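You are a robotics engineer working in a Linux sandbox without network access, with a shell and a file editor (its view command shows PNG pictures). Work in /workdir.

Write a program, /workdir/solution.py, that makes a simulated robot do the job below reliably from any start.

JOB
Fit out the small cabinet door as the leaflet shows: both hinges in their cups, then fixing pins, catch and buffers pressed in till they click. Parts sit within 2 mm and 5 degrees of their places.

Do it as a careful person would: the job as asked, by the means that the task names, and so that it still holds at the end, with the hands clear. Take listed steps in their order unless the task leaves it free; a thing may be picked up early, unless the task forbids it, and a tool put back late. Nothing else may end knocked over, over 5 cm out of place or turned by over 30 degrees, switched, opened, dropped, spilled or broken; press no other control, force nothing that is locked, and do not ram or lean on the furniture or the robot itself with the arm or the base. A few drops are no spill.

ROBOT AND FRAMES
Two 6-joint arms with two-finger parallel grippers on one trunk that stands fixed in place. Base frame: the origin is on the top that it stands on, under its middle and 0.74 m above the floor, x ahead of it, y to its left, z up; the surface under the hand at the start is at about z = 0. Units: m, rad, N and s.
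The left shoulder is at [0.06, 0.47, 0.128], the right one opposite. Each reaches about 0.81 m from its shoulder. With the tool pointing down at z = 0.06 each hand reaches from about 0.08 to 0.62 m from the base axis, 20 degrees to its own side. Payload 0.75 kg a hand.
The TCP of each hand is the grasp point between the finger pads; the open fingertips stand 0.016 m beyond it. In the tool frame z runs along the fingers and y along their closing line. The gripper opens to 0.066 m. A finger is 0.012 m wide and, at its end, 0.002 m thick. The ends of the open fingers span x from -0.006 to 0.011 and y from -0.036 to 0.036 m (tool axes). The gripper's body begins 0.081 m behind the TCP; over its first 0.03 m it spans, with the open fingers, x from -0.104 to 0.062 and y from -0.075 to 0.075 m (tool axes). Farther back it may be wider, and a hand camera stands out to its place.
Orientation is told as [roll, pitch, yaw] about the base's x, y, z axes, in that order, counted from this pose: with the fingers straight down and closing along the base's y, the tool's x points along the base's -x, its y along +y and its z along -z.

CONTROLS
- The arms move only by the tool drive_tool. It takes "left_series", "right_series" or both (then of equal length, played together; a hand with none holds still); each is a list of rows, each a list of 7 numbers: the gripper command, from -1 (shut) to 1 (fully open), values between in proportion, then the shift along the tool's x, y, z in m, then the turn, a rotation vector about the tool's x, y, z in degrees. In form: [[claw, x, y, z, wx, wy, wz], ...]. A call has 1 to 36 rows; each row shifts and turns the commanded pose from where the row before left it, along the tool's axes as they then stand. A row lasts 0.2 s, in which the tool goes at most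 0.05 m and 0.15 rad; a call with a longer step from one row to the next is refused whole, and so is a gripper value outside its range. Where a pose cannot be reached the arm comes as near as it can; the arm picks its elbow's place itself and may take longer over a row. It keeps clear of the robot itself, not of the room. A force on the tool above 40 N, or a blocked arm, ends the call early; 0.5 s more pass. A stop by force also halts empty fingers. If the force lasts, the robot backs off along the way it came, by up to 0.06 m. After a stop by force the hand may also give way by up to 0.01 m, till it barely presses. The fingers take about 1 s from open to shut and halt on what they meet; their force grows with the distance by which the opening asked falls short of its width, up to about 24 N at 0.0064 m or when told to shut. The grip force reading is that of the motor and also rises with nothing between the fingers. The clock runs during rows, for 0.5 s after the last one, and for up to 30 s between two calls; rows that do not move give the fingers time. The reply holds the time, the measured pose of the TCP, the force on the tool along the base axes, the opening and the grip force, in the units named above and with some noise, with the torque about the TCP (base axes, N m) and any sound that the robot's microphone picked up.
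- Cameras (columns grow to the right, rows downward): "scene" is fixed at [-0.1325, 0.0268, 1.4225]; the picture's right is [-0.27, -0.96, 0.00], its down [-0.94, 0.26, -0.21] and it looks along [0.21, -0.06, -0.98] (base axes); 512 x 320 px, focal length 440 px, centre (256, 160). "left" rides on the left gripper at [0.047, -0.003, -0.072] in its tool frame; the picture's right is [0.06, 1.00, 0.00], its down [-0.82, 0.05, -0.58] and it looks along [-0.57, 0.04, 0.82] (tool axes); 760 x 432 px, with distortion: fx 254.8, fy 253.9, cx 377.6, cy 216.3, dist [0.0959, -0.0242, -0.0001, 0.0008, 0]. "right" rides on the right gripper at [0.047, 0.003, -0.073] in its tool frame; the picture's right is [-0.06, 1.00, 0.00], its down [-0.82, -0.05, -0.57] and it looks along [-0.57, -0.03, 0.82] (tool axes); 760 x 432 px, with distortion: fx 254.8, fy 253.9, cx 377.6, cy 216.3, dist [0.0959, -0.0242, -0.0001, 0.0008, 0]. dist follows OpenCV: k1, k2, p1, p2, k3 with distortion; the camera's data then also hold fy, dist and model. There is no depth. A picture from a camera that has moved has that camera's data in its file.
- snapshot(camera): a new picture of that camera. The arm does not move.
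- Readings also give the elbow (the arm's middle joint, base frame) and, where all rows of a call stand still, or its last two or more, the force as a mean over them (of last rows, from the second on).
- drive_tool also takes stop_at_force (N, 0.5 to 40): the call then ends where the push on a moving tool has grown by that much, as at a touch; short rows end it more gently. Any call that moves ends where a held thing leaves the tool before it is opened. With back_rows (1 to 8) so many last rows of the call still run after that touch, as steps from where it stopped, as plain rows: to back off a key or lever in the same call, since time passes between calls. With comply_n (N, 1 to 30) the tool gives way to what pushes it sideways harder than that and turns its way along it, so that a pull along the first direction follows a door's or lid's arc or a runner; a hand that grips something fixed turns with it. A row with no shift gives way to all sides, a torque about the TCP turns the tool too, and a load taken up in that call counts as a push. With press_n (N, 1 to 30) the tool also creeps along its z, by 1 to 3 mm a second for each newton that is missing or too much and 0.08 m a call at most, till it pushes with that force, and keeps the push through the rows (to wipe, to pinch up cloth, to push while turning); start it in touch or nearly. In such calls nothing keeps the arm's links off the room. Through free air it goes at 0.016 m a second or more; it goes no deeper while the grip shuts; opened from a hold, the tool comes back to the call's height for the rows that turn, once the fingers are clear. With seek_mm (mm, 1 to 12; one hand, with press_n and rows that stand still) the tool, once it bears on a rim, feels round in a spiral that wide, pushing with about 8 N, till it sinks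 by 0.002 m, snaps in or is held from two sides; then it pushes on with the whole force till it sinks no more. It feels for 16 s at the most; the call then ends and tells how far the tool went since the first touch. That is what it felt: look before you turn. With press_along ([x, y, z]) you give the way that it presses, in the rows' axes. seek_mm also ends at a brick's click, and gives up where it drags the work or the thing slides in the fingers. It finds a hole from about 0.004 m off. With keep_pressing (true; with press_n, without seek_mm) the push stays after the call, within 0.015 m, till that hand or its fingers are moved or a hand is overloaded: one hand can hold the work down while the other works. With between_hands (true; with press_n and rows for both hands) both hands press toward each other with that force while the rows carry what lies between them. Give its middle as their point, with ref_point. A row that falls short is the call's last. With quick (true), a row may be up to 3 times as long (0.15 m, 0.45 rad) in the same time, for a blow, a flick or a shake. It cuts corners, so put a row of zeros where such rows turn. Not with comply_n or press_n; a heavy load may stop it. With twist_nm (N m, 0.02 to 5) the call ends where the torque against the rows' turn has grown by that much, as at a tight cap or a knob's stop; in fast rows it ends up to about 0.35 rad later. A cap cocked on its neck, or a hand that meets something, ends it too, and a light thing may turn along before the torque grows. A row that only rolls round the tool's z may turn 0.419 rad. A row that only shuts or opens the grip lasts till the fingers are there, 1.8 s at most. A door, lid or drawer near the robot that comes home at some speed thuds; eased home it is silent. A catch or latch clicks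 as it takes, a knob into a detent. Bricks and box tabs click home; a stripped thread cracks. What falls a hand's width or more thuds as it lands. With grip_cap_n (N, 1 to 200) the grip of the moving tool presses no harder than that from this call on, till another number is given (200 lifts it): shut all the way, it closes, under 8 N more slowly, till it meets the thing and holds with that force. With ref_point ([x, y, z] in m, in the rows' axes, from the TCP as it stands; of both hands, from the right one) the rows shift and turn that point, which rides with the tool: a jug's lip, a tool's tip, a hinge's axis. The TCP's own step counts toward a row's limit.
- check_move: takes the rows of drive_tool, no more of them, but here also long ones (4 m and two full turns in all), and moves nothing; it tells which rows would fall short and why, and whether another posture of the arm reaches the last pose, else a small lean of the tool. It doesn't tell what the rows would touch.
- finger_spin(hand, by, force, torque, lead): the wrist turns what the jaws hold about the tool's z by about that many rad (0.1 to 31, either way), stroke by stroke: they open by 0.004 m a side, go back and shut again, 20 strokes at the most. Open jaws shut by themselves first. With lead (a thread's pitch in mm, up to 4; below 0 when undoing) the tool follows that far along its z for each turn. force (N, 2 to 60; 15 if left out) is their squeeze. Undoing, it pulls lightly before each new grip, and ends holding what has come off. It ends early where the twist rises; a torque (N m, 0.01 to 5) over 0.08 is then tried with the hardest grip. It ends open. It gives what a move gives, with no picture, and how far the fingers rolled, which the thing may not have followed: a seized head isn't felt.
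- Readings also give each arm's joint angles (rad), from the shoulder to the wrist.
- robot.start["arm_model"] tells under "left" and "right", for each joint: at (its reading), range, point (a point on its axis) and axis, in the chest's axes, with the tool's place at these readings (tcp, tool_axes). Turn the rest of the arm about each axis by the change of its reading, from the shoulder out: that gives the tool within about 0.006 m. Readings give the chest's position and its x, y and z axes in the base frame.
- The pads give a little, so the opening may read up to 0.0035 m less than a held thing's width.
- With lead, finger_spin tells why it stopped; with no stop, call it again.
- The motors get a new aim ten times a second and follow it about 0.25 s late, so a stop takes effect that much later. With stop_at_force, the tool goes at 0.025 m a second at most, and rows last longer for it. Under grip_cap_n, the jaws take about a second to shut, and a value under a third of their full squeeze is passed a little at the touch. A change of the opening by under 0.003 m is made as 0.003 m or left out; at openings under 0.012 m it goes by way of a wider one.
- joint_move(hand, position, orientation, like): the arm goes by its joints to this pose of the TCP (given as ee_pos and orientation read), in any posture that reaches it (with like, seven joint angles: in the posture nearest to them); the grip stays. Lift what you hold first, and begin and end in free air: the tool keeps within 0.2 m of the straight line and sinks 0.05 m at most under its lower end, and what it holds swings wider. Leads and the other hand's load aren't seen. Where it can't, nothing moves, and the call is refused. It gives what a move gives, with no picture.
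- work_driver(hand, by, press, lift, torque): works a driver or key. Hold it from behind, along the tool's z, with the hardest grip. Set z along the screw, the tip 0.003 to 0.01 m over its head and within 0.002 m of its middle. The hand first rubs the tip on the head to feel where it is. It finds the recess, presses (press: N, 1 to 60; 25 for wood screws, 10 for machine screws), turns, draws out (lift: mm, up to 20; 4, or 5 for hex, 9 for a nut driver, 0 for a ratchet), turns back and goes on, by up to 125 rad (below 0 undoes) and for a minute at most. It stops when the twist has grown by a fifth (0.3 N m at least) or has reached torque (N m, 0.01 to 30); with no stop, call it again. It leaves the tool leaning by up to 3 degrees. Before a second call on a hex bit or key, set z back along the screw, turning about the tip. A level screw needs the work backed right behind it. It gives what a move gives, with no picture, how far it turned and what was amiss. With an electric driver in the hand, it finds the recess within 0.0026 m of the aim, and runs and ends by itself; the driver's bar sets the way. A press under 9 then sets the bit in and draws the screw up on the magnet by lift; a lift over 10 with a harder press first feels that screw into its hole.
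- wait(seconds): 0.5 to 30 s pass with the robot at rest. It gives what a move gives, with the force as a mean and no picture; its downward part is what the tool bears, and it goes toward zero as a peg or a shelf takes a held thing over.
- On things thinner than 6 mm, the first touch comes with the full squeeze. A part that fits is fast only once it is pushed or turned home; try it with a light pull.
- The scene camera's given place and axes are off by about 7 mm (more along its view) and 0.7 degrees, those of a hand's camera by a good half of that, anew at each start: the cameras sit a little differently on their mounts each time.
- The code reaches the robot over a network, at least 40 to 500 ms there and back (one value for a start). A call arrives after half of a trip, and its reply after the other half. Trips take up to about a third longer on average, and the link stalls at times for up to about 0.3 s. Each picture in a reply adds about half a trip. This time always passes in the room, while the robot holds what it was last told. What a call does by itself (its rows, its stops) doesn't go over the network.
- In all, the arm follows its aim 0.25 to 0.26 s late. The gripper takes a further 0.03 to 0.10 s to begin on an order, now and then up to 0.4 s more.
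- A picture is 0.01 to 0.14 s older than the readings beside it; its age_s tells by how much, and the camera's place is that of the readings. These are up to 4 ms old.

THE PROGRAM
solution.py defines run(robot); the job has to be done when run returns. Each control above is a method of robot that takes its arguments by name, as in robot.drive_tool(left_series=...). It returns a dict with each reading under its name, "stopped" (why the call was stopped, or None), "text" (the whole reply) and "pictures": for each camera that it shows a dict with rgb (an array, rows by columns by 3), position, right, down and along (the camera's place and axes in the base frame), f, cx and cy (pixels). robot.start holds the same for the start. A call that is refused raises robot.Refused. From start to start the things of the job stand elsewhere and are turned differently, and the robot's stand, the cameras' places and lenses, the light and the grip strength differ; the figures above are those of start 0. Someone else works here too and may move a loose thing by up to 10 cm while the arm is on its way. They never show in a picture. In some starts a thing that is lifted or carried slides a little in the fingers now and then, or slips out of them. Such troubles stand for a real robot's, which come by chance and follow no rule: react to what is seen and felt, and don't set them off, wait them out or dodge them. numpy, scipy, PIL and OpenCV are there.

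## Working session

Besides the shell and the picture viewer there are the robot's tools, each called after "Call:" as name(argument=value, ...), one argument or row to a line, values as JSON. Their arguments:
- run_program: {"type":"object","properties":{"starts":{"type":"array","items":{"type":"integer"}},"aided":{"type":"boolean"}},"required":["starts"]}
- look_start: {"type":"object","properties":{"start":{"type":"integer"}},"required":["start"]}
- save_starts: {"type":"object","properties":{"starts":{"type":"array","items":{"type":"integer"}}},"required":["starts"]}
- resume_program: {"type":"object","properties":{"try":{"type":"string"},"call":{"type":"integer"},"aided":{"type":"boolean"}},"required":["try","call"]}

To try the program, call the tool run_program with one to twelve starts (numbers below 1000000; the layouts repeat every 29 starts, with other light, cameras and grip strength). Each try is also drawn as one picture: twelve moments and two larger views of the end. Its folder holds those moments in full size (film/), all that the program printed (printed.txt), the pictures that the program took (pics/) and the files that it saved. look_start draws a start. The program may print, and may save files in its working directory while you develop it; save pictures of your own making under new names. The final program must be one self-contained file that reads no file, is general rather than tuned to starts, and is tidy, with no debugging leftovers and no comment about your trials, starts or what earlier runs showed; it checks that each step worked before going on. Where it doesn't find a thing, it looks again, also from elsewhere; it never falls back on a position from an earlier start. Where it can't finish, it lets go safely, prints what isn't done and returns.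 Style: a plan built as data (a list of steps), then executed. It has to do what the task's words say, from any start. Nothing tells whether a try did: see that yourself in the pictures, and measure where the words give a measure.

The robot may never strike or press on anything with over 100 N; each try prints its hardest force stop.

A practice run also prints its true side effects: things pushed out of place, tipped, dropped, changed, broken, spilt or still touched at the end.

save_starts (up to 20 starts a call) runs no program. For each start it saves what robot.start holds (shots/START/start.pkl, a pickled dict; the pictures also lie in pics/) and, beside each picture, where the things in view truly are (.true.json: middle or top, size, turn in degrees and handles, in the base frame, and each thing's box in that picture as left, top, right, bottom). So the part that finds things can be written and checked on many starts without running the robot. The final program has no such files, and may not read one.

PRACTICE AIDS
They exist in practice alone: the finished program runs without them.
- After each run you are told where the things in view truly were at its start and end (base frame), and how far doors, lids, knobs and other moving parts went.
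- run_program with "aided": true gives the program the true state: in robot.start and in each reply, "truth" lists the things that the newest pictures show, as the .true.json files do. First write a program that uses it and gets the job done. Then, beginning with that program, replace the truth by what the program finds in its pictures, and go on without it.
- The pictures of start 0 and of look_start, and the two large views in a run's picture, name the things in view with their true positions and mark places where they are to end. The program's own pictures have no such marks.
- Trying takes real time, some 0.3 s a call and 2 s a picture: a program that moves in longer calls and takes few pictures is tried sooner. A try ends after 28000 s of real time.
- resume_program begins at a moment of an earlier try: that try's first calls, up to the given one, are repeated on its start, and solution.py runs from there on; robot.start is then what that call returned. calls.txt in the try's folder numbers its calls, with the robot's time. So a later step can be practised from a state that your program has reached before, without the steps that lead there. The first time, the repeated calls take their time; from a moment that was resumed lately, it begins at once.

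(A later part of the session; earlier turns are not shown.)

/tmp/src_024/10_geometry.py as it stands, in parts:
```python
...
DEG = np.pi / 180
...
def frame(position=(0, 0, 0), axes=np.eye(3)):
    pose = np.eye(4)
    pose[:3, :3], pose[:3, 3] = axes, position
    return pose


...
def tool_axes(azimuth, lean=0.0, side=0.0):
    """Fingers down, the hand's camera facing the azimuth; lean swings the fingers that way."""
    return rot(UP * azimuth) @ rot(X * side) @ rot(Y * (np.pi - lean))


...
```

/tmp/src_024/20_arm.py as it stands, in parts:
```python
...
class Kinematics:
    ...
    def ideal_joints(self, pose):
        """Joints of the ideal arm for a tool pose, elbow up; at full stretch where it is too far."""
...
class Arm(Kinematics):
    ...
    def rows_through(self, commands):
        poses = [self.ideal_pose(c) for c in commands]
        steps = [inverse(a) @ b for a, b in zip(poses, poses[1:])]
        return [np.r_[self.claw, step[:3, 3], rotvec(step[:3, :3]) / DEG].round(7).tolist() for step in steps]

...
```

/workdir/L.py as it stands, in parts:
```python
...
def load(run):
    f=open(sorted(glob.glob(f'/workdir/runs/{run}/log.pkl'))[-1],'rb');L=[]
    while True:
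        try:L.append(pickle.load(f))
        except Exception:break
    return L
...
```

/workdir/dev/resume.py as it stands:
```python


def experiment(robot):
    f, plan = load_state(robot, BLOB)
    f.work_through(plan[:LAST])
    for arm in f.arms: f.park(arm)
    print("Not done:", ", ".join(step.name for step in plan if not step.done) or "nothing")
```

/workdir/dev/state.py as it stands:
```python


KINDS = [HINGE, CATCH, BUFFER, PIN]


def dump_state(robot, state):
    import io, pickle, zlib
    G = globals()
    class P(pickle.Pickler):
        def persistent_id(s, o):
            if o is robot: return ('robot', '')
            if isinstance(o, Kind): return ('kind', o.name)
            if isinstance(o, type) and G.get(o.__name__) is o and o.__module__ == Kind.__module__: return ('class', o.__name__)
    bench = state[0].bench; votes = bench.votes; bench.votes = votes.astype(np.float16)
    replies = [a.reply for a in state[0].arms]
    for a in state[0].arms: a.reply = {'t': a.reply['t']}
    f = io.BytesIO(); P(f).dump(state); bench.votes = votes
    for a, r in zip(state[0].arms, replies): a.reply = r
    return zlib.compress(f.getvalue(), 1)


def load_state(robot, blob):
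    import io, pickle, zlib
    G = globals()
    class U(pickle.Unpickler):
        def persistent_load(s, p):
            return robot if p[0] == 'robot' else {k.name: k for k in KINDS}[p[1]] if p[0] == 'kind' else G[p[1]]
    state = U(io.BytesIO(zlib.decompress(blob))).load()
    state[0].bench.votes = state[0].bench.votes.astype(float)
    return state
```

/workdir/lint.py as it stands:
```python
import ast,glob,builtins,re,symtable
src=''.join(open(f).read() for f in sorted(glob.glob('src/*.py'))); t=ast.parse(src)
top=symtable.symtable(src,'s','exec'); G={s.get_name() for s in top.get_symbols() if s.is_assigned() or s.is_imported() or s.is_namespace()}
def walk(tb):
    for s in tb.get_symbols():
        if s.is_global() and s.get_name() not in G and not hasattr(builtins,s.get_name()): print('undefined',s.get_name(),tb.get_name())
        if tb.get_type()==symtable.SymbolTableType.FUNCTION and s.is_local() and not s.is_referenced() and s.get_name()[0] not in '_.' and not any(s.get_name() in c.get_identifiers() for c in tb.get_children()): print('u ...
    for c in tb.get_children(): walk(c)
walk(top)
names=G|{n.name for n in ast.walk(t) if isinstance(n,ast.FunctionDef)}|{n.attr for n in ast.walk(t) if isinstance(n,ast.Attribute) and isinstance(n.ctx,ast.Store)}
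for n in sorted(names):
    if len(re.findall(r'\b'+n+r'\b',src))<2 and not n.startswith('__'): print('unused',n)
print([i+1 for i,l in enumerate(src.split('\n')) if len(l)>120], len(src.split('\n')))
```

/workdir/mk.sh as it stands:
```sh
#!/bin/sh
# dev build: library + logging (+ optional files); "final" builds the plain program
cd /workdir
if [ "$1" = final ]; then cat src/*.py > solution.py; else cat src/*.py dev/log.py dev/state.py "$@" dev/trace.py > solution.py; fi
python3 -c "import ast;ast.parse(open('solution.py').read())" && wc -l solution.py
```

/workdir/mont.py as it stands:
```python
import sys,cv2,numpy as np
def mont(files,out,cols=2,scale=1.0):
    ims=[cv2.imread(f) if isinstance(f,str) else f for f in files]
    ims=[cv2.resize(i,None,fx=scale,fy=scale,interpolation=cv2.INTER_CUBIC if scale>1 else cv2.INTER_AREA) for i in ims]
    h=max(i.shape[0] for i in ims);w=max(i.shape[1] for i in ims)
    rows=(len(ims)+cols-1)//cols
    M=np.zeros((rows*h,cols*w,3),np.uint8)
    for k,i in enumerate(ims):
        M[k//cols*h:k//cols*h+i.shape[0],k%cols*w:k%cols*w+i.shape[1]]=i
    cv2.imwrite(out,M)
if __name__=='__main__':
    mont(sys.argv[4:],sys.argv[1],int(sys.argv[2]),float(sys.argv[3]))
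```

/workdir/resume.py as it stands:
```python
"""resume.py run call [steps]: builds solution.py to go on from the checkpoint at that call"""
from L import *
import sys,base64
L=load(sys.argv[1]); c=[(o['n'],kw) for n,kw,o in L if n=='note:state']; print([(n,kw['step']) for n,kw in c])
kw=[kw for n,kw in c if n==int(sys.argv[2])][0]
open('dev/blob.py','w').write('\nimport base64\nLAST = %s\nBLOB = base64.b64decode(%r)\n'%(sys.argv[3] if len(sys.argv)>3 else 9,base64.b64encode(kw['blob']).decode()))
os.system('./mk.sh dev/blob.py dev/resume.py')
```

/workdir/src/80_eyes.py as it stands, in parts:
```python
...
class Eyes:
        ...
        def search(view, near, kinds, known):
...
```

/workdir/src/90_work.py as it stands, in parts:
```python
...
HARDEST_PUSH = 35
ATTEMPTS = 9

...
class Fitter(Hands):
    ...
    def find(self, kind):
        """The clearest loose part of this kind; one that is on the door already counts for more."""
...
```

```bash
cd /workdir && grep -v " fit pin\|moved right\|moved left\|fitting_holds\|direct_holds\|spots(\|loose buffer\|loose catch\|pressings\|!! fit\|recover" runs/028_start1029/trace.txt | cut -c1-170 | head -70
```

```text
   0    991  fit(fixing pin 4, <6:hinge 1>)
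   0    991   inspect(pin@[441.1 98.6 18.2] m0.73 yaw2 zx[0.99, -0.0, -0.17])
   7   1003    look left[413.6 84.9 78.0] w66.0 F[0.9, 1.2, 1.9] drift [-0.2 -0.1 -0.1]
  10   1006    look left[412.1 86.5 171.4] w66.0 F[-0.2, 0.7, -2.9] drift [-0.6 -0.6 -0.0]
  10   1006   !! inspect the pin is not where it was seen
  12   1013  fit(fixing pin 4, <6:hinge 1>)
  12   1013   survey()
  76   1080     loose pin@[438.0 74.3 6.0] m0.61 yaw-104 zx[1.0, 0.0, -0.0]
  76   1080     loose pin@[159.4 -433.7 6.1] m0.43 yaw-70 zx[1.0, 0.0, -0.01]
  76   1080   inspect(pin@[438.0 74.3 6.0] m0.61 yaw-104 zx[1.0, 0.0, -0.0])
  81   1096    look left[411.2 119.9 48.6] w66.0 F[-2.5, 2.0, 1.1] drift [-0.1 -0.0 -0.0]
  81   1096    found pin@[442.5 76.9 5.9] m0.50 yaw22 zx[1.0, 0.01, -0.01]
  81   1096    measure(pin@[442.5 76.9 5.9] m0.50 yaw22 zx[1.0, 0.01, -0.01], )
  84   1103     look left[433.2 84.4 71.0] w66.0 F[-3.7, 3.4, -0.8] drift [-0.3 -0.5 -0.3]
  84   1103    measure -> pin@[442.2 76.7 6.0] m0.60 yaw24 zx[1.0, 0.0, 0.0] 
  84   1103   inspect -> pin@[442.2 76.7 6.0] m0.60 yaw24 zx[1.0, 0.0, 0.0] 
  84   1103   pick(pin@[442.2 76.7 6.0] m0.60 yaw24 zx[1.0, 0.0, 0.0], <0:>)
  84   1103   stage(pin@[442.2 76.7 6.0] m0.60 yaw24 zx[1.0, 0.0, 0.0], <4:<2:0.9534 hold(left (0, 0, 5.5) w12 f1 l52 g6.5)>>)
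  84   1103    fetchings(pin@[442.2 76.7 6.0] m0.60 yaw24 zx[1.0, 0.0, 0.0]) -> <0:> 5.3s
  84   1103    pick(pin@[442.2 76.7 6.0] m0.60 yaw24 zx[1.0, 0.0, 0.0], <0:>)
  84   1103    drag(pin@[442.2 76.7 6.0] m0.60 yaw24 zx[1.0, 0.0, 0.0])
  84   1103     draggings(pin@[442.2 76.7 6.0] m0.60 yaw24 zx[1.0, 0.0, 0.0]) -> <0:> 1.4s
  84   1103    !! drag no hand gets at the pin
  84   1103   !! stage no hand gets at the pin
  86   1114  fit(fixing pin 4, <6:hinge 1>)
  86   1114   inspect(pin@[159.4 -433.7 6.1] m0.43 yaw-70 zx[1.0, 0.0, -0.01])
  89   1117    look right[199.4 -418.6 53.4] w66.0 F[0.3, -0.2, 0.9] drift [0.0 0.0 0.0]
  89   1117    found catch@[302.3 -425.9 7.8] m0.90 yaw-176 zx[1.0, 0.02, -0.06]
  92   1120    look right[191.8 -424.5 154.8] w66.0 F[0.5, 0.2, -1.8] drift [0.0 0.0 0.0]
  92   1120    found catch@[302.3 -425.9 7.8] m0.94 yaw-176 zx[1.0, 0.02, -0.08]; buffer@[194.6 -354.8 7.5] m0.96 yaw-213 zx[1.0, 0.01, 0.04]
  92   1120   !! inspect the pin is not where it was seen
  94   1123  fit(fixing pin 4, <6:hinge 1>)
  94   1123   inspect(pin@[442.2 76.7 6.0] m0.60 yaw24 zx[1.0, 0.0, 0.0])
  98   1132    look left[388.8 96.6 48.5] w66.0 F[-1.6, 1.3, 0.2] drift [-0.6 -0.5 -0.3]
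 102   1147    look left[401.1 157.6 132.2] w66.0 F[2.0, -1.9, -1.2] drift [-0.0 -0.7 -0.6]
 102   1147    found pin@[442.9 77.4 6.0] m0.53 yaw18 zx[1.0, -0.0, -0.01]
 106   1162    look left[394.7 95.7 50.4] w66.0 F[-2.1, 2.2, 1.2] drift [-0.5 -0.4 -0.2]
 106   1162   !! inspect the pin is not where it was seen
 110   1173  fit(fixing pin 4, <6:hinge 1>)
 110   1173   survey()
 179   1225     loose pin@[437.3 82.2 6.0] m0.71 yaw-255 zx[1.0, -0.0, 0.01]
 179   1225   inspect(pin@[437.3 82.2 6.0] m0.71 yaw-255 zx[1.0, -0.0, 0.01])
 185   1244    look left[394.0 98.5 57.2] w66.0 F[-2.1, 2.6, -0.1] drift [-0.4 -0.3 -0.2]
 189   1259    look left[408.8 135.3 149.7] w66.0 F[-0.9, -0.3, -2.6] drift [-0.2 -0.6 -0.7]
 189   1259   !! inspect the pin is not where it was seen
 191   1265  fit(fixing pin 4, <6:hinge 1>)
 191   1265   survey()
 260   1321     loose pin@[436.2 82.1 6.1] m0.53 yaw-268 zx[1.0, -0.0, 0.02]
 260   1321   inspect(pin@[436.2 82.1 6.1] m0.53 yaw-268 zx[1.0, -0.0, 0.02])
 265   1338    look left[408.1 71.6 66.8] w66.0 F[-3.7, 5.0, 0.2] drift [-0.5 -0.5 0.3]
 269   1351    look left[408.3 137.6 150.0] w66.0 F[4.2, -2.5, -0.1] drift [-0.1 -0.6 -0.8]
 269   1351   !! inspect the pin is not where it was seen
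 271   1357  fit(fixing pin 4, <6:hinge 1>)
 271   1357   survey()
 334   1422     loose pin@[438.6 75.8 5.9] m0.63 yaw-111 zx[1.0, -0.0, -0.01]
 334   1422     loose pin@[159.1 -433.1 6.2] m0.42 yaw-68 zx[1.0, 0.0, -0.03]
 334   1422   inspect(pin@[438.6 75.8 5.9] m0.63 yaw-111 zx[1.0, -0.0, -0.01])
 341   1442    look left[387.5 96.9 47.2] w66.0 F[-1.5, 1.6, 0.6] drift [-0.5 -0.1 -0.2]
 345   1457    look left[397.8 158.1 134.4] w66.0 F[2.5, -2.5, -0.9] drift [0.2 -0.7 -0.6]
 345   1457    found pin@[435.7 81.5 6.0] m0.43 yaw-254 zx[1.0, 0.0, 0.02]
 349   1471    look left[405.7 90.9 67.2] w66.0 F[-2.3, 3.9, -0.9] drift [-0.1 -0.1 -0.0]
 349   1471   !! inspect the pin is not where it was seen
 353   1482  fit(fixing pin 4, <6:hinge 1>)
 353   1482   inspect(pin@[159.1 -433.1 6.2] m0.42 yaw-68 zx[1.0, 0.0, -0.03])
 356   1484    look right[198.3 -417.8 53.0] w66.0 F[-0.2, 0.2, 2.4] drift [0.0 0.0 0.0]
 356   1484    found catch@[302.5 -425.9 7.5] m0.90 yaw-175 zx[1.0, -0.01, -0.07]
 359   1488    look right[191.8 -422.4 155.5] w66.0 F[0.1, 1.0, -2.1] drift [0.0 0.0 0.0]
 359   1488    found catch@[302.3 -425.7 7.8] m0.98 yaw-175 zx[1.0, 0.01, -0.07]; buffer@[194.4 -354.7 7.5] m1.00 yaw-213 zx[1.0, 0.01, 0.04]; pin@[156.8 -511.9 5.9] m0.4
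 362   1491    look right[200.4 -515.1 54.0] w66.0 F[0.1, 0.0, 0.8] drift [0.0 0.0 0.0]
 362   1491   !! inspect the pin is not where it was seen
```

```bash
cd /workdir && sed -i 's/^ATTEMPTS = 9/ATTEMPTS = 12/' src/90_work.py && python3 lint.py | grep -v "unused local" | head; ./mk.sh
```

```text
unused run
[] 1944
2113 solution.py
```

Call:
run_program(
  starts=[5800,5801,5802,5803,5804,5805,5806,5807,5808,5809,5810,5811],
  aided=true,
)

```text
start 5800: the program ran to its end; ended at 1339 s after 833 calls; force stops 0; side effects: none; picture: runs/029_start5800/film.png
truly, at the start (base frame, m): pin-on hinge middle [0.099, 0.229, 0.015], turned 80.0 degrees; pin-on hinge middle [0.344, 0.371, 0.015], turned -127.0 degrees; fixing pin middle [0.141, 0.072, 0.006], turned -77.0 degrees; fixing pin middle [0.183, -0.427, 0.006], turned -51.0 degrees; fixing pin middle [0.369, -0.393, 0.006], turned -56.0 degrees; fixing pin middle [0.282, -0.409, 0.006], turned -5.0 degrees; door buffer middle [0.374, -0.156, 0.008], turned 129.0 degrees; press-in catch middle [0.139, -0.1, 0.014], turned -159.0 degrees; small cabinet door middle [0.28, 0.025, 0.009], turned -90.0 degrees; cabinet door leaflet middle [0.563, 0.046, 0.133], turned -87.0 degrees
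truly, at the end (base frame, m): pin-on hinge middle [0.382, -0.065, 0.021], turned -90.0 degrees; pin-on hinge middle [0.382, 0.114, 0.022], turned -90.0 degrees; fixing pin middle [0.352, 0.14, 0.019], turned 166.0 degrees; fixing pin middle [0.352, -0.092, 0.019], turned -88.0 degrees; fixing pin middle [0.352, -0.04, 0.019], turned 92.0 degrees; fixing pin middle [0.352, 0.088, 0.019], turned 108.0 degrees; door buffer middle [0.193, -0.106, 0.019], turned -31.0 degrees; door buffer middle [0.193, 0.154, 0.019], turned 40.0 degrees; press-in catch middle [0.199, 0.024, 0.021], turned -90.0 degrees; small cabinet door middle [0.281, 0.024, 0.009], turned -90.0 degrees
The door is fitted out.

start 5801: the program ran to its end; ended at 1401 s after 847 calls; force stops 0; side effects: none; picture: runs/029_start5801/film.png
truly, at the start (base frame, m): pin-on hinge middle [0.181, 0.231, 0.015], turned 0.0 degrees; pin-on hinge middle [0.305, 0.244, 0.015], turned -118.0 degrees; fixing pin middle [0.354, -0.337, 0.006], turned 114.0 degrees; door buffer middle [0.228, -0.241, 0.008], turned -109.0 degrees; press-in catch middle [0.107, -0.164, 0.008], turned -69.0 degrees; cabinet door leaflet middle [0.544, 0.131, 0.133], turned -82.0 degrees
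truly, at the end (base frame, m): pin-on hinge middle [0.382, -0.065, 0.021], turned -90.0 degrees; pin-on hinge middle [0.382, 0.115, 0.022], turned -90.0 degrees; fixing pin middle [0.352, -0.039, 0.019], turned 143.0 degrees; fixing pin middle [0.352, -0.091, 0.019], turned -31.0 degrees; door buffer middle [0.192, 0.155, 0.019], turned 1.0 degrees; press-in catch middle [0.198, 0.025, 0.021], turned -90.0 degrees; cabinet door leaflet middle [0.544, 0.131, 0.133], turned -82.0 degrees; small cabinet door middle [0.28, 0.025, 0.009], turned -90.0 degrees
The door is fitted out.

start 5802: the program ran to its end; ended at 1477 s after 869 calls; force stops 0; side effects: none; picture: runs/029_start5802/film.png
truly, at the start (base frame, m): pin-on hinge middle [0.391, 0.201, 0.015], turned -42.0 degrees; pin-on hinge middle [0.079, 0.133, 0.015], turned -5.0 degrees; fixing pin middle [0.511, -0.335, 0.006], turned 24.0 degrees; door buffer middle [0.381, -0.355, 0.008], turned 36.0 degrees; press-in catch middle [0.169, -0.214, 0.008], turned 76.0 degrees; fittings box leaflet middle [0.558, 0.82, 0.133], turned -90.0 degrees
truly, at the end (base frame, m): pin-on hinge middle [0.431, 0.065, 0.022], turned -90.0 degrees; pin-on hinge middle [0.432, -0.115, 0.022], turned -91.0 degrees; fixing pin middle [0.401, 0.091, 0.019], turned 162.0 degrees; fixing pin middle [0.402, -0.089, 0.019], turned 149.0 degrees; fixing pin middle [0.402, -0.141, 0.019], turned -127.0 degrees; fixing pin middle [0.402, 0.039, 0.019], turned -119.0 degrees; door buffer middle [0.242, 0.105, 0.019], turned -28.0 degrees; door buffer middle [0.243, -0.155, 0.019], turned 78.0 degrees; press-in catch middle [0.248, -0.025, 0.021], turned -90.0 degrees; small cabinet door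 middle [0.33, -0.025, 0.009], turned -90.0 degrees
The door is fitted out.

start 5803: the program ran to its end; ended at 1304 s after 868 calls; force stops 0; side effects: none; picture: runs/029_start5803/film.png
truly, at the start (base frame, m): pin-on hinge middle [0.064, 0.145, 0.015], turned 39.0 degrees; fixing pin middle [0.095, -0.134, 0.006], turned -109.0 degrees; fixing pin middle [0.159, -0.184, 0.006], turned 30.0 degrees; fixing pin middle [0.295, -0.274, 0.006], turned -42.0 degrees; fixing pin middle [0.086, -0.024, 0.006], turned 13.0 degrees; door buffer middle [0.417, -0.241, 0.008], turned -11.0 degrees; door buffer middle [0.406, -0.292, 0.008], turned -20.0 degrees; press-in catch middle [0.163, -0.316, 0.008], turned -42.0 degrees; small cabinet door middle [0.33, -0.025, 0.009], turned -90.0 degrees; cabinet door leaflet middle [0.569, 0.078, 0.133], turned -91.0 degrees
truly, at the end (base frame, m): pin-on hinge middle [0.431, 0.065, 0.022], turned -89.0 degrees; pin-on hinge middle [0.431, -0.116, 0.021], turned -90.0 degrees; fixing pin middle [0.401, 0.039, 0.019], turned -176.0 degrees; fixing pin middle [0.401, -0.141, 0.02], turned -74.0 degrees; fixing pin middle [0.401, -0.089, 0.019], turned 149.0 degrees; fixing pin middle [0.401, 0.091, 0.019], turned -179.0 degrees; door buffer middle [0.242, -0.155, 0.019], turned -31.0 degrees; door buffer middle [0.242, 0.105, 0.019], turned -89.0 degrees; press-in catch middle [0.248, -0.025, 0.021], turned -90.0 degrees; small cabinet door middle [0.33, -0.025, 0.009], turned -90.0 degrees; cabinet door leaflet middle [0.569, 0.078, 0.133], turned -91.0 degrees
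The door is fitted out.

start 5804: the program ran to its end; ended at 1419 s after 885 calls; force stops 0; side effects: none; picture: runs/029_start5804/film.png
truly, at the start (base frame, m): pin-on hinge middle [0.381, 0.212, 0.015], turned 50.0 degrees; pin-on hinge middle [0.093, 0.226, 0.015], turned -35.0 degrees; fixing pin middle [0.288, -0.376, 0.006], turned 93.0 degrees; door buffer middle [0.423, -0.337, 0.008], turned -16.0 degrees; door buffer middle [0.391, -0.436, 0.008], turned -87.0 degrees; press-in catch middle [0.38, -0.267, 0.008], turned 85.0 degrees; small cabinet door middle [0.33, -0.025, 0.009], turned -90.0 degrees; cabinet door leaflet middle [0.587, -0.093, 0.133], turned -84.0 degrees
truly, at the end (base frame, m): pin-on hinge middle [0.431, 0.065, 0.022], turned -90.0 degrees; pin-on hinge middle [0.431, -0.115, 0.021], turned -90.0 degrees; fixing pin middle [0.402, -0.089, 0.019], turned 154.0 degrees; fixing pin middle [0.402, 0.039, 0.019], turned -119.0 degrees; fixing pin middle [0.402, 0.091, 0.019], turned 134.0 degrees; fixing pin middle [0.402, -0.141, 0.019], turned -115.0 degrees; door buffer middle [0.242, -0.155, 0.019], turned 1.0 degrees; door buffer middle [0.243, 0.105, 0.019], turned -3.0 degrees; press-in catch middle [0.248, -0.025, 0.021], turned -90.0 degrees; small cabinet door middle [0.33, -0.025, 0.009], turned -90.0 degrees; cabinet door leaflet middle [0.587, -0.093, 0.133], turned -84.0 degrees
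The door is fitted out.

start 5805: the program ran to its end; ended at 1319 s after 880 calls; force stops 0; side effects: none; picture: runs/029_start5805/film.png
truly, at the start (base frame, m): pin-on hinge middle [0.311, 0.396, 0.015], turned 51.0 degrees; pin-on hinge middle [0.159, 0.185, 0.015], turned -26.0 degrees; fixing pin middle [0.354, -0.496, 0.006], turned 60.0 degrees; fixing pin middle [0.47, -0.413, 0.006], turned -35.0 degrees; door buffer middle [0.385, -0.293, 0.008], turned -105.0 degrees; press-in catch middle [0.22, -0.49, 0.008], turned -169.0 degrees; fittings box leaflet middle [0.559, 0.82, 0.133], turned -90.0 degrees
truly, at the end (base frame, m): pin-on hinge middle [0.431, 0.065, 0.021], turned -89.0 degrees; pin-on hinge middle [0.432, -0.115, 0.021], turned -90.0 degrees; fixing pin middle [0.402, -0.089, 0.019], turned -152.0 degrees; fixing pin middle [0.402, 0.039, 0.019], turned -47.0 degrees; fixing pin middle [0.402, -0.141, 0.019], turned 154.0 degrees; door buffer middle [0.242, -0.155, 0.019], turned 1.0 degrees; door buffer middle [0.242, 0.105, 0.019], turned -29.0 degrees; press-in catch middle [0.248, -0.025, 0.021], turned -90.0 degrees; small cabinet door middle [0.33, -0.025, 0.009], turned -90.0 degrees
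The door is fitted out.

start 5806: the program ran to its end; ended at 1454 s after 1169 calls; force stops 0; side effects: none; picture: runs/029_start5806/film.png
truly, at the start (base frame, m): pin-on hinge middle [0.26, 0.289, 0.013], turned -9.0 degrees; fixing pin middle [0.343, -0.292, 0.006], turned 11.0 degrees; press-in catch middle [0.337, -0.403, 0.008], turned 39.0 degrees; small cabinet door middle [0.28, 0.025, 0.009], turned -90.0 degrees; cabinet door leaflet middle [0.539, -0.033, 0.133], turned -88.0 degrees
truly, at the end (base frame, m): pin-on hinge middle [0.381, 0.115, 0.021], turned -90.0 degrees; pin-on hinge middle [0.381, -0.064, 0.022], turned -91.0 degrees; fixing pin middle [0.351, 0.142, 0.019], turned 150.0 degrees; fixing pin middle [0.351, 0.09, 0.019], turned -122.0 degrees; fixing pin middle [0.351, -0.091, 0.019], turned -122.0 degrees; door buffer middle [0.232, -0.387, 0.008], turned 24.0 degrees; press-in catch middle [0.337, -0.403, 0.008], turned 39.0 degrees; small cabinet door middle [0.279, 0.026, 0.009], turned -90.0 degrees
fixing pin 4: the pin is not where it was seen
fixing pin 4: the pin is not where it was seen
fixing pin 4: no hand gets at the pin
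fixing pin 4: no hand gets at the pin
fixing pin 4: no hand gets at the pin
fixing pin 4: no hand gets at the pin
fixing pin 4: no hand gets at the pin
fixing pin 4: no hand gets at the pin
fixing pin 4: the pin is not where it was seen
fixing pin 4: the pin is not where it was seen
fixing pin 4: no hand gets at the pin
fixing pin 4: no hand gets at the pin
Not done: fixing pin 4, catch, buffer 1, buffer 2

start 5807: the program ran to its end; ended at 1367 s after 928 calls; force stops 0; side effects: none; picture: runs/029_start5807/film.png
truly, at the start (base frame, m): pin-on hinge middle [0.292, 0.204, 0.016], turned 146.0 degrees; pin-on hinge middle [0.149, 0.344, 0.015], turned -70.0 degrees; fixing pin middle [0.281, -0.325, 0.006], turned 164.0 degrees; fixing pin middle [0.205, -0.44, 0.006], turned 115.0 degrees; fixing pin middle [0.163, -0.217, 0.006], turned 100.0 degrees; fixing pin middle [0.395, -0.42, 0.006], turned 16.0 degrees; door buffer middle [0.214, -0.315, 0.008], turned 134.0 degrees; door buffer middle [0.154, -0.379, 0.008], turned 6.0 degrees; press-in catch middle [0.162, -0.133, 0.008], turned 176.0 degrees; fittings box leaflet middle [0.559, 0.82, 0.133], turned -90.0 degrees; cabinet door leaflet middle [0.563, -0.081, 0.133], turned -93.0 degrees; small cabinet door middle [0.33, -0.025, 0.009], turned -90.0 degrees
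truly, at the end (base frame, m): pin-on hinge middle [0.432, 0.065, 0.022], turned -90.0 degrees; pin-on hinge middle [0.432, -0.115, 0.022], turned -90.0 degrees; fixing pin middle [0.402, -0.089, 0.019], turned 168.0 degrees; fixing pin middle [0.402, -0.141, 0.019], turned -146.0 degrees; fixing pin middle [0.402, 0.039, 0.019], turned 164.0 degrees; fixing pin middle [0.402, 0.091, 0.019], turned -165.0 degrees; door buffer middle [0.243, -0.155, 0.019], turned -15.0 degrees; door buffer middle [0.243, 0.105, 0.019], turned -25.0 degrees; press-in catch middle [0.249, -0.025, 0.021], turned -90.0 degrees; cabinet door leaflet middle [0.563, -0.081, 0.133], turned -93.0 degrees; small cabinet door middle [0.331, -0.025, 0.009], turned -90.0 degrees
catch: something keeps the fingers from the catch
The door is fitted out.

start 5808: the program ran to its end; ended at 1673 s after 908 calls; force stops 0; side effects: none; picture: runs/029_start5808/film.png
truly, at the start (base frame, m): pin-on hinge middle [0.169, 0.342, 0.016], turned -151.0 degrees; pin-on hinge middle [0.344, 0.202, 0.015], turned 13.0 degrees; fixing pin middle [0.126, -0.305, 0.006], turned 148.0 degrees; fixing pin middle [0.431, -0.286, 0.006], turned 105.0 degrees; fixing pin middle [0.397, -0.271, 0.006], turned -100.0 degrees; door buffer middle [0.113, -0.22, 0.008], turned 115.0 degrees; door buffer middle [0.276, -0.477, 0.008], turned 149.0 degrees; press-in catch middle [0.158, -0.244, 0.008], turned -96.0 degrees; small cabinet door middle [0.28, -0.025, 0.009], turned -90.0 degrees; cabinet door leaflet middle [0.55, 0.097, 0.133], turned -84.0 degrees
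truly, at the end (base frame, m): pin-on hinge middle [0.382, -0.114, 0.021], turned -90.0 degrees; pin-on hinge middle [0.382, 0.066, 0.021], turned -89.0 degrees; fixing pin middle [0.352, -0.14, 0.019], turned -19.0 degrees; fixing pin middle [0.352, -0.088, 0.019], turned 121.0 degrees; fixing pin middle [0.352, 0.04, 0.019], turned -122.0 degrees; door buffer middle [0.193, -0.154, 0.019], turned 0.0 degrees; door buffer middle [0.193, 0.106, 0.019], turned -43.0 degrees; press-in catch middle [0.199, -0.024, 0.021], turned -90.0 degrees; cabinet door leaflet middle [0.55, 0.097, 0.133], turned -84.0 degrees; small cabinet door middle [0.281, -0.024, 0.009], turned -90.0 degrees
The door is fitted out.

start 5809: the program ran to its end; ended at 1711 s after 1056 calls; force stops 0; side effects: none; picture: runs/029_start5809/film.png
truly, at the start (base frame, m): pin-on hinge middle [0.141, 0.333, 0.015], turned 66.0 degrees; pin-on hinge middle [0.411, 0.213, 0.015], turned -100.0 degrees; fixing pin middle [0.325, -0.402, 0.006], turned 8.0 degrees; fixing pin middle [0.215, -0.509, 0.006], turned -57.0 degrees; door buffer middle [0.335, -0.29, 0.008], turned -99.0 degrees; press-in catch middle [0.236, -0.26, 0.008], turned -5.0 degrees; fittings box leaflet middle [0.508, 0.77, 0.133], turned -90.0 degrees; small cabinet door middle [0.28, -0.075, 0.009], turned -90.0 degrees
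truly, at the end (base frame, m): pin-on hinge middle [0.381, 0.014, 0.022], turned -92.0 degrees; pin-on hinge middle [0.381, -0.165, 0.021], turned -90.0 degrees; fixing pin middle [0.352, 0.041, 0.019], turned 42.0 degrees; fixing pin middle [0.352, -0.011, 0.019], turned -87.0 degrees; fixing pin middle [0.351, -0.139, 0.02], turned 56.0 degrees; fixing pin middle [0.351, -0.191, 0.02], turned -164.0 degrees; door buffer middle [0.192, 0.055, 0.019], turned -3.0 degrees; press-in catch middle [0.198, -0.075, 0.021], turned -91.0 degrees; small cabinet door middle [0.28, -0.075, 0.009], turned -90.0 degrees; cabinet door leaflet middle [0.534, -0.07, 0.133], turned -99.0 degrees; fittings box leaflet middle [0.508, 0.77, 0.133], turned -90.0 degrees
hinge 1: the hinge has moved
hinge 2: the hinge slipped out of the fingers
fixing pin 1: the pin slipped out of the fingers
fixing pin 1: the pin is not where it was seen
fixing pin 1: the hinge does not stand in its hole
The door is fitted out.

start 5810: the program ran to its end; ended at 1250 s after 877 calls; force stops 0; side effects: none; picture: runs/029_start5810/film.png
truly, at the start (base frame, m): pin-on hinge middle [0.373, 0.217, 0.015], turned 29.0 degrees; pin-on hinge middle [0.41, 0.355, 0.015], turned -22.0 degrees; fixing pin middle [0.361, -0.379, 0.006], turned -85.0 degrees; fixing pin middle [0.073, -0.071, 0.006], turned -97.0 degrees; fixing pin middle [0.402, -0.351, 0.006], turned 1.0 degrees; door buffer middle [0.186, -0.112, 0.008], turned -21.0 degrees; press-in catch middle [0.205, -0.322, 0.008], turned -54.0 degrees; fittings box leaflet middle [0.559, 0.82, 0.133], turned -90.0 degrees; small cabinet door middle [0.33, -0.025, 0.009], turned -90.0 degrees; cabinet door leaflet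 middle [0.574, 0.086, 0.133], turned -90.0 degrees
truly, at the end (base frame, m): pin-on hinge middle [0.431, 0.065, 0.022], turned -89.0 degrees; pin-on hinge middle [0.432, -0.114, 0.022], turned -89.0 degrees; fixing pin middle [0.402, 0.091, 0.019], turned -163.0 degrees; fixing pin middle [0.402, -0.089, 0.019], turned -119.0 degrees; fixing pin middle [0.402, -0.141, 0.019], turned -100.0 degrees; fixing pin middle [0.402, 0.039, 0.019], turned -122.0 degrees; door buffer middle [0.242, 0.105, 0.019], turned 72.0 degrees; door buffer middle [0.243, -0.155, 0.019], turned -29.0 degrees; press-in catch middle [0.248, -0.025, 0.021], turned -90.0 degrees; cabinet door leaflet middle [0.574, 0.086, 0.133], turned -90.0 degrees; small cabinet door middle [0.33, -0.025, 0.009], turned -90.0 degrees
fixing pin 4: the pin has moved
The door is fitted out.

start 5811: the program ran to its end; ended at 1311 s after 900 calls; force stops 0; side effects: none; picture: runs/029_start5811/film.png
truly, at the start (base frame, m): pin-on hinge middle [0.232, 0.358, 0.015], turned -57.0 degrees; pin-on hinge middle [0.109, 0.13, 0.015], turned 172.0 degrees; fixing pin middle [0.38, -0.204, 0.006], turned 35.0 degrees; fixing pin middle [0.43, -0.294, 0.006], turned -70.0 degrees; fixing pin middle [0.377, -0.347, 0.006], turned 175.0 degrees; fixing pin middle [0.378, -0.311, 0.006], turned -162.0 degrees; door buffer middle [0.276, -0.453, 0.007], turned 0.0 degrees; press-in catch middle [0.204, -0.421, 0.008], turned 88.0 degrees; fittings box leaflet middle [0.558, 0.82, 0.133], turned -90.0 degrees
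truly, at the end (base frame, m): pin-on hinge middle [0.431, 0.066, 0.022], turned -90.0 degrees; pin-on hinge middle [0.431, -0.114, 0.022], turned -90.0 degrees; fixing pin middle [0.402, 0.092, 0.019], turned -151.0 degrees; fixing pin middle [0.402, -0.088, 0.019], turned 88.0 degrees; fixing pin middle [0.402, -0.14, 0.019], turned -150.0 degrees; fixing pin middle [0.402, 0.04, 0.019], turned -152.0 degrees; door buffer middle [0.242, -0.154, 0.019], turned 134.0 degrees; door buffer middle [0.242, 0.106, 0.019], turned -77.0 degrees; press-in catch middle [0.248, -0.024, 0.021], turned -90.0 degrees; small cabinet door middle [0.33, -0.024, 0.009], turned -90.0 degrees; cabinet door leaflet middle [0.584, -0.088, 0.133], turned -82.0 degrees
hinge 1: the hinge has moved
The door is fitted out.
```

```bash
cd /workdir && python3 an32.py '029_*' 2>&1 | cut -c1-200 | tail -14; grep -n "fit(fixing pin 4" runs/029_start5806/trace.txt | head -3; awk '/fit\(fixing pin 4/{c++} c>=1 && c<=4' runs/029_start5806/trace.txt | grep -v " fit pin\|moved right\|moved left\|fitting_holds\|direct_holds\|spots(\|pressings\|!! fit\|recover" | cut -c1-170 | head -60; grep "loose" runs/029_start5806/trace.txt | head -12 | cut -c1-100
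```

```text
029_start5805 stages {} inserts {} presses {} noway 0 maxF 20 fetch 0.1133
029_start5806 stages {'pin 4': 8} inserts {} presses {} noway 7 maxF 21 fetch 0.234
029_start5807 stages {'catch': 2} inserts {} presses {} noway 13 maxF 24 fetch 0.1598
029_start5808 stages {} inserts {} presses {} noway 0 maxF 22 fetch 0.288
029_start5809 stages {'hinge 1': 2, 'hinge 2': 2, 'pin 1': 3} inserts {} presses {'hinge 1': 2} noway 0 maxF 21 fetch 0.0055
029_start5810 stages {'pin 4': 2} inserts {} presses {} noway 0 maxF 21 fetch 0.1787
029_start5811 stages {'hinge 1': 2} inserts {} presses {} noway 6 maxF 19 fetch 0.1188
click F ('pin', 'press') (47, [9.6, 10.98, 13.4, 16.1, 18.0])
click F ('catch', 'press') (11, [12.2, 16.4, 19.4, 22.3, 22.7])
click F ('buffer', 'press') (22, [10.5, 12.07, 14.95, 19.62, 23.8])
left hinge (25, [-2.2, -1.94, -1.1, 0.18, 0.7])
left pin (47, [-1.3, -0.98, -0.2, 0.84, 2.5])
left catch (11, [-1.4, -0.8, 0.1, 0.6, 1.1])
left buffer (22, [-1.0, -0.8, -0.35, 0.19, 0.8])
492: 570    831  fit(fixing pin 4, <9:hinge 1>)
504: 579    840  fit(fixing pin 4, <9:hinge 1>)
520: 591    852  fit(fixing pin 4, <9:hinge 1>)
 570    831  fit(fixing pin 4, <9:hinge 1>)
 570    831   inspect(pin@[110.5 -29.4 6.1] m0.88 yaw-76 zx[1.0, 0.0, -0.01])
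 574    835    look right[150.6 -43.6 71.1] w65.9 F[0.9, 2.1, -1.1] drift [0.3 -0.3 -0.0]
 577    837    look right[172.0 -50.7 159.7] w65.9 F[-0.4, 0.7, -1.8] drift [0.7 0.1 -0.5]
 577    837   !! inspect the pin is not where it was seen
 579    840  fit(fixing pin 4, <9:hinge 1>)
 579    840   inspect(pin@[163.8 506.2 6.0] m0.43 yaw-71 zx[1.0, -0.0, -0.0])
 582    843    look left[200.7 528.1 65.4] w65.9 F[0.6, -0.3, 1.9] drift [0.0 0.0 0.0]
 585    845    look left[186.3 521.5 161.0] w65.9 F[0.9, -0.4, -0.8] drift [0.0 0.0 0.0]
 585    845    found pin@[159.0 518.1 6.0] m0.46 yaw-241 zx[1.0, 0.0, 0.01]
 588    848    look left[193.6 543.4 62.5] w65.9 F[0.4, -0.6, 0.7] drift [0.0 0.0 0.0]
 588    848   !! inspect the pin is not where it was seen
 591    852  fit(fixing pin 4, <9:hinge 1>)
 591    852   survey()
 655    911     loose buffer@[228.5 -388.5 7.4] m1.00 yaw25 zx[1.0, 0.0, 0.01]
 655    911     loose buffer@[124.5 -228.9 7.4] m1.00 yaw-20 zx[1.0, -0.0, -0.0]
 655    911     loose pin@[3.4 -61.0 6.0] m0.99 yaw-101 zx[1.0, -0.0, -0.03]
 655    911     loose catch@[336.7 -404.5 8.4] m0.93 yaw-232 zx[1.0, 0.0, 0.04]
 655    911   inspect(pin@[3.4 -61.0 6.0] m0.99 yaw-101 zx[1.0, -0.0, -0.03])
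 658    922    look right[52.2 -84.0 61.4] w65.9 F[-0.4, 0.6, 1.4] drift [0.0 0.0 0.0]
 658    922    found pin@[3.5 -61.4 5.9] m0.95 yaw-102 zx[1.0, 0.0, -0.03]
 658    922    measure(pin@[3.5 -61.4 5.9] m0.95 yaw-102 zx[1.0, 0.0, -0.03], )
 661    924     look right[49.3 -108.0 46.2] w65.9 F[1.7, 2.7, -1.7] drift [0.0 0.0 0.0]
 661    924    measure -> pin@[1.8 -58.9 -1.0] m0.55 yaw-108 zx[0.99, -0.0, 0.15] 
 661    924   inspect -> pin@[1.8 -58.9 -1.0] m0.55 yaw-108 zx[0.99, -0.0, 0.15] 
 661    924   pick(pin@[1.8 -58.9 -1.0] m0.55 yaw-108 zx[0.99, -0.0, 0.15], <0:>)
 661    924   stage(pin@[1.8 -58.9 -1.0] m0.55 yaw-108 zx[0.99, -0.0, 0.15], <4:<2:0.9542 hold(left (0, 0, 5.5) w12 f1 l52 g6.5)>>)
 661    924    fetchings(pin@[1.8 -58.9 -1.0] m0.55 yaw-108 zx[0.99, -0.0, 0.15]) -> <0:> 2.8s
 661    924    pick(pin@[1.8 -58.9 -1.0] m0.55 yaw-108 zx[0.99, -0.0, 0.15], <0:>)
 661    924    drag(pin@[1.8 -58.9 -1.0] m0.55 yaw-108 zx[0.99, -0.0, 0.15])
 661    924     draggings(pin@[1.8 -58.9 -1.0] m0.55 yaw-108 zx[0.99, -0.0, 0.15]) -> <0:> 0.3s
 661    924    !! drag no hand gets at the pin
 661    924   !! stage no hand gets at the pin
 664    932  fit(fixing pin 4, <9:hinge 1>)
 664    932   inspect(pin@[1.8 -58.9 -1.0] m0.55 yaw-108 zx[0.99, -0.0, 0.15])
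 667    936    look right[54.3 -83.0 50.5] w65.9 F[1.1, 0.4, 1.1] drift [0.0 0.0 0.0]
 667    936    found pin@[4.0 -61.1 6.1] m0.84 yaw-109 zx[1.0, -0.03, 0.08]
 667    936    measure(pin@[4.0 -61.1 6.1] m0.84 yaw-109 zx[1.0, -0.03, 0.08], )
 670    938     look right[48.1 -105.9 45.9] w65.9 F[0.5, 2.4, -0.8] drift [0.0 0.0 0.0]
 670    938    measure -> pin@[4.2 -60.9 6.0] m0.50 yaw-108 zx[1.0, 0.0, -0.0] 
 670    938   inspect -> pin@[4.2 -60.9 6.0] m0.50 yaw-108 zx[1.0, 0.0, -0.0] 
 670    938   pick(pin@[4.2 -60.9 6.0] m0.50 yaw-108 zx[1.0, 0.0, -0.0], <0:>)
 670    938   stage(pin@[4.2 -60.9 6.0] m0.50 yaw-108 zx[1.0, 0.0, -0.0], <4:<2:0.9542 hold(left (0, 0, 5.5) w12 f1 l52 g6.5)>>)
 670    938    fetchings(pin@[4.2 -60.9 6.0] m0.50 yaw-108 zx[1.0, 0.0, -0.0]) -> <0:> 1.1s
 670    938    pick(pin@[4.2 -60.9 6.0] m0.50 yaw-108 zx[1.0, 0.0, -0.0], <0:>)
 670    938    drag(pin@[4.2 -60.9 6.0] m0.50 yaw-108 zx[1.0, 0.0, -0.0])
 670    938     draggings(pin@[4.2 -60.9 6.0] m0.50 yaw-108 zx[1.0, 0.0, -0.0]) -> <1:<3:0.0000 right[48.1 -105.9 45.9] w65.9 F[0.5, 2.4, -0.8]>> 0.3s
 672    942     no way right [17.4 -57.5 45.2] az-83 t49 refused 1.2s
 672    942    !! drag no hand gets at the pin
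 672    942   !! stage no hand gets at the pin
 105    143    loose hinge@[263.6 286.7 15.2] m0.88 yaw80 zx[-0.41, 0.05, 0.91]
 105    143    loose hinge@[244.5 453.7 16.0] m0.87 yaw-55 zx[-0.02, 0.0, 1.0]
 105    143    loose buffer@[227.8 -387.0 7.4] m1.00 yaw27 zx[1.0, -0.0, -0.0]
 105    143    loose buffer@[125.3 -228.5 7.5] m1.00 yaw-21 zx[1.0, -0.01, -0.01]
 105    143    loose pin@[68.5 -131.9 6.0] m1.00 yaw-249 zx[1.0, 0.0, 0.03]
 105    143    loose pin@[342.8 -294.6 6.0] m1.00 yaw9 zx[1.0, 0.0, 0.0]
 105    143    loose pin@[110.6 -28.5 6.0] m1.00 yaw-76 zx[1.0, 0.0, -0.02]
 105    143    loose pin@[137.5 -270.7 6.0] m0.99 yaw54 zx[1.0, -0.01, 0.02]
 105    143    loose catch@[336.0 -405.1 8.0] m0.93 yaw-233 zx[1.0, 0.04, -0.02]
 655    911     loose buffer@[228.5 -388.5 7.4] m1.00 yaw25 zx[1.0, 0.0, 0.01]
 655    911     loose buffer@[124.5 -228.9 7.4] m1.00 yaw-20 zx[1.0, -0.0, -0.0]
 655    911     loose pin@[3.4 -61.0 6.0] m0.99 yaw-101 zx[1.0, -0.0, -0.03]
```

```bash
cd /workdir && python3 - <<'E'
import pickle,glob
s=pickle.load(open(sorted(glob.glob('shots/*/start.pkl'))[0],'rb'))
for side in ('left','right'): print(side,s['arm_model'][side]['range'])
E
python3 resume.py 029_start5806 664 | head -3 | cut -c1-300; cat > dev/exp_waist.py <<'E'


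def experiment(robot):
    f, plan = load_state(robot, BLOB)
    for arm in f.arms:
        for radius, z, lean in ((0.15, 0.1, 0), (0.25, 0.05, 0), (0.25, 0.2, 0), (0.33, 0.03, 0), (0.33, 0.03, 30), (0.22, 0.03, -30), (0.3, 0.15, 30)):
            q = arm.ideal_joints(frame(arm.shoulder * [1, 1, 0] + [radius, 0, z], tool_axes(0, lean * DEG)))
            turns = np.r_[0, 0.4, 0.8, 1.1, np.arange(1.26, 1.9, 0.025)]
            path = [arm.q] + [np.r_[-arm.outward * t, q[1:]] for t in turns]
            text = robot.check_move(**{arm.side + "_series": arm.rows_through(path)})["text"]
            m = re.search(r"short: row (\d+)", text)
            print(arm.side, radius, z, lean, q[1:3].round(2), m and round(turns[int(m[1]) - 1], 3), text[text.find('('):][:150])
E
./mk.sh dev/blob.py dev/exp_waist.py
```

```text
left [[-3.05433, 3.05433], [-1.81514, 1.22173], [0.0, 0.0], [0.03491, 3.10669], [-3.05433, 3.05433], [-1.8326, 2.19911], [-3.05433, 3.05433]]
right [[-3.05433, 3.05433], [-1.81514, 1.22173], [0.0, 0.0], [0.03491, 3.10669], [-3.05433, 3.05433], [-1.8326, 2.19911], [-3.05433, 3.05433]]
2124 solution.py
[(105, 'hinge 1'), (190, 'hinge 2'), (287, 'fixing pin 1'), (391, 'fixing pin 2'), (475, 'fixing pin 3'), (570, 'fixing pin 4'), (579, 'fixing pin 4'), (591, 'fixing pin 4'), (664, 'fixing pin 4'), (675, 'fixing pin 4'), (687, 'fixing pin 4'), (767, 'fixing pin 4'), (848, 'fixing pin 4'), (920, 'fix
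2129 solution.py
```

Call:
resume_program(
  try="029_start5806",
  call=664,
  aided=true,
)

```text
start 5806: the program ran to its end; ended at 933 s after 14 calls; force stops 0; side effects: none; picture: runs/030_start5806/film.png
truly, at the start (base frame, m): pin-on hinge middle [0.26, 0.289, 0.013], turned -9.0 degrees; fixing pin middle [0.343, -0.292, 0.006], turned 11.0 degrees; press-in catch middle [0.337, -0.403, 0.008], turned 39.0 degrees; small cabinet door middle [0.28, 0.025, 0.009], turned -90.0 degrees; cabinet door leaflet middle [0.539, -0.033, 0.133], turned -88.0 degrees
truly, at the end (base frame, m): pin-on hinge middle [0.381, 0.115, 0.021], turned -90.0 degrees; pin-on hinge middle [0.381, -0.064, 0.022], turned -91.0 degrees; fixing pin middle [0.351, 0.09, 0.019], turned -122.0 degrees; fixing pin middle [0.351, -0.091, 0.019], turned -122.0 degrees; door buffer middle [0.232, -0.387, 0.008], turned 24.0 degrees; press-in catch middle [0.337, -0.403, 0.008], turned 39.0 degrees; small cabinet door middle [0.279, 0.026, 0.009], turned -90.0 degrees
left 0.15 0.1 0 [-0.64  2.57] 1.335 (row 8: the arm would meet the robot's body; short by 0.003 m and 0.017 rad; no clear posture reaches the last pose from here; it does with the tool t
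left 0.25 0.05 0 [-0.15  2.38] 1.36 (row 9: the arm would meet the robot's body; short by 0.008 m and 0.035 rad; no clear posture reaches the last pose from here)
left 0.25 0.2 0 [-0.36  2.03] 1.335 (row 8: the arm would meet the robot's body; short by 0.003 m and 0.017 rad; no clear posture reaches the last pose from here)
left 0.33 0.03 0 [0.13 2.12] 1.36 (row 9: the arm would meet the robot's body; short by 0.009 m and 0.035 rad; no clear posture reaches the last pose from here)
left 0.33 0.03 30 [-0.08  2.52] 1.36 (row 9: the arm would meet the robot's body; short by 0.01 m and 0.035 rad; no clear posture reaches the last pose from here)
left 0.22 0.03 -30 [0.16 2.19] 1.36 (row 9: the arm would meet the robot's body; short by 0.006 m and 0.035 rad; no clear posture reaches the last pose from here)
left 0.3 0.15 30 [-0.47  2.38] 1.335 (row 8: the arm would meet the robot's body; short by 0.005 m and 0.017 rad; no clear posture reaches the last pose from here)
right 0.15 0.1 0 [-0.64  2.57] 1.36 (row 9: the arm would meet the robot's body; short by 0.006 m and 0.035 rad; no clear posture reaches the last pose from here; it does with the tool t
right 0.25 0.05 0 [-0.15  2.38] 1.36 (row 9: the arm would meet the robot's body; short by 0.007 m and 0.035 rad; no clear posture reaches the last pose from here)
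right 0.25 0.2 0 [-0.36  2.03] 1.335 (row 8: the arm would meet the robot's body; short by 0.005 m and 0.017 rad; no clear posture reaches the last pose from here)
right 0.33 0.03 0 [0.13 2.12] 1.36 (row 9: the arm would meet the robot's body; short by 0.008 m and 0.017 rad; no clear posture reaches the last pose from here)
right 0.33 0.03 30 [-0.08  2.52] 1.36 (row 9: the arm would meet the robot's body; short by 0.007 m and 0.017 rad; no clear posture reaches the last pose from here)
right 0.22 0.03 -30 [0.16 2.19] 1.36 (row 9: the arm would meet the robot's body; short by 0.005 m and 0.017 rad; no clear posture reaches the last pose from here)
right 0.3 0.15 30 [-0.47  2.38] 1.335 (row 8: the arm would meet the robot's body; short by 0.005 m and 0.017 rad; no clear posture reaches the last pose from here)
```

```bash
cd /workdir && cat truth.py | head -20; python3 - <<'E'
from L import *
L=load('029_start5806'); i=0; last=None
for n,kw,o in L:
    if not n.startswith('note'):
        i+=1
        for t in o.get('truth') or []:
            c=np.array(t['centre'])
            if t['name']=='fixing pin' and c[0]<0.13 and c[1]>-0.1:
                if last is None or np.abs(c-last[1]).max()>0.001: print('was',last,'now',i,c*1000)
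                last=(i,c)
E
awk '$1>=380 && $1<=575' runs/029_start5806/trace.txt | grep "moved \(right\|left\)\|pick(\|fit(" | cut -c1-110
```

```text
"""truth.py run name [first last]: changes of the true poses (door axes, mm)"""
from L import *
import sys
L=load(sys.argv[1]); name=sys.argv[2]; a,b=(int(sys.argv[3]),int(sys.argv[4])) if len(sys.argv)>3 else (0,9999)
d=[t for t in all_truth(L) if t['name']=='small cabinet door'][0]['centre']; seen=set(); n=-1
for k,kw,o in L:
    if k.startswith('note'): continue
    n+=1
    for t in o.get('truth') or []:
        p=(np.array(t['centre'])-[d[0],d[1],0.018])*1000
        key=(t['name'],tuple(t['centre']),t['tilt'])
        if name in t['name'] and key not in seen and a<=n<=b and (len(sys.argv)>5 or abs(p[0])>60 and abs(p[1])<140 and -5<p[2]<12): print(n,t['name'],p.round(0),'yaw',t['yaw'],'tilt',t['tilt'],t['foot_top_z'],t['size'])
        seen.add(key)
was None now 5 [112. -29.   6.]
was (528, array([ 0.11, -0.03,  0.01])) now 611 [  6. -62.   6.]
 391    582  fit(fixing pin 2, <9:hinge 1>)
 393    586    moved left [300.0 400.0 230.0] az-10 t0
 395    588    moved right [370.8 -301.7 76.9] az-8 t12
 398    591     moved right [399.1 -326.9 46.9] az-28 t48
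 399    591   pick(pin@[343.2 -294.1 5.9] m0.56 yaw11 zx[1.0, -0.0, 0.0], <0:>)
 399    591    pick(pin@[343.2 -294.1 5.9] m0.56 yaw11 zx[1.0, -0.0, 0.0], <28:hold(right (0, 0, 5.5) w12 f-1 
 403    605     moved right [333.6 -296.0 39.1] az-169 t0
 415    626     moved right [271.6 13.9 57.1] az-75 t1
 424    636    moved right [273.9 -1.7 95.8] az-73 t12
 425    636   pick(pin@[268.6 25.0 24.0] m1.00 yaw-256 zx[1.0, 0.0, -0.0], <2:hold(right (0, 0, 5.5) w12 f1 l5
 428    646    moved right [271.2 14.7 57.7] az104 t52
 440    665    moved right [348.1 76.5 54.9] az-105 t37
 462    693    moved right [300.0 -400.0 230.0] az10 t0
 464    696    moved left [354.1 87.4 78.0] az-0 t0
 475    707  fit(fixing pin 3, <9:hinge 1>)
 478    714     moved left [366.0 -40.1 128.5] az101 t12
 481    720    moved left [300.0 400.0 230.0] az-10 t0
 484    723    moved right [166.4 -269.3 76.9] az9 t12
 487    727     moved right [202.3 -263.7 46.8] az9 t48
 488    727   pick(pin@[137.8 -270.7 5.9] m0.66 yaw52 zx[1.0, 0.0, -0.0], <0:>)
 488    727    pick(pin@[137.8 -270.7 5.9] m0.66 yaw52 zx[1.0, 0.0, -0.0], <43:hold(right (0, 0, 5.5) w12 f1 l
 491    732     moved right [136.2 -272.7 39.2] az52 t12
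 501    744     moved right [294.3 -33.7 57.0] az105 t11
 511    754    moved right [290.1 -1.7 96.9] az102 t12
 512    754   pick(pin@[290.9 -28.8 24.0] m1.00 yaw-255 zx[1.0, 0.0, -0.0], <2:hold(right (0, 0, 5.5) w12 f1 l
 515    760    moved right [293.6 -39.1 57.7] az105 t52
 527    777    moved right [339.0 -95.4 54.8] az-165 t37
 552    813    moved right [352.8 -92.6 78.0] az-0 t0
 570    831  fit(fixing pin 4, <9:hinge 1>)
 573    835    moved right [150.7 -44.5 69.5] az-17 t24
```

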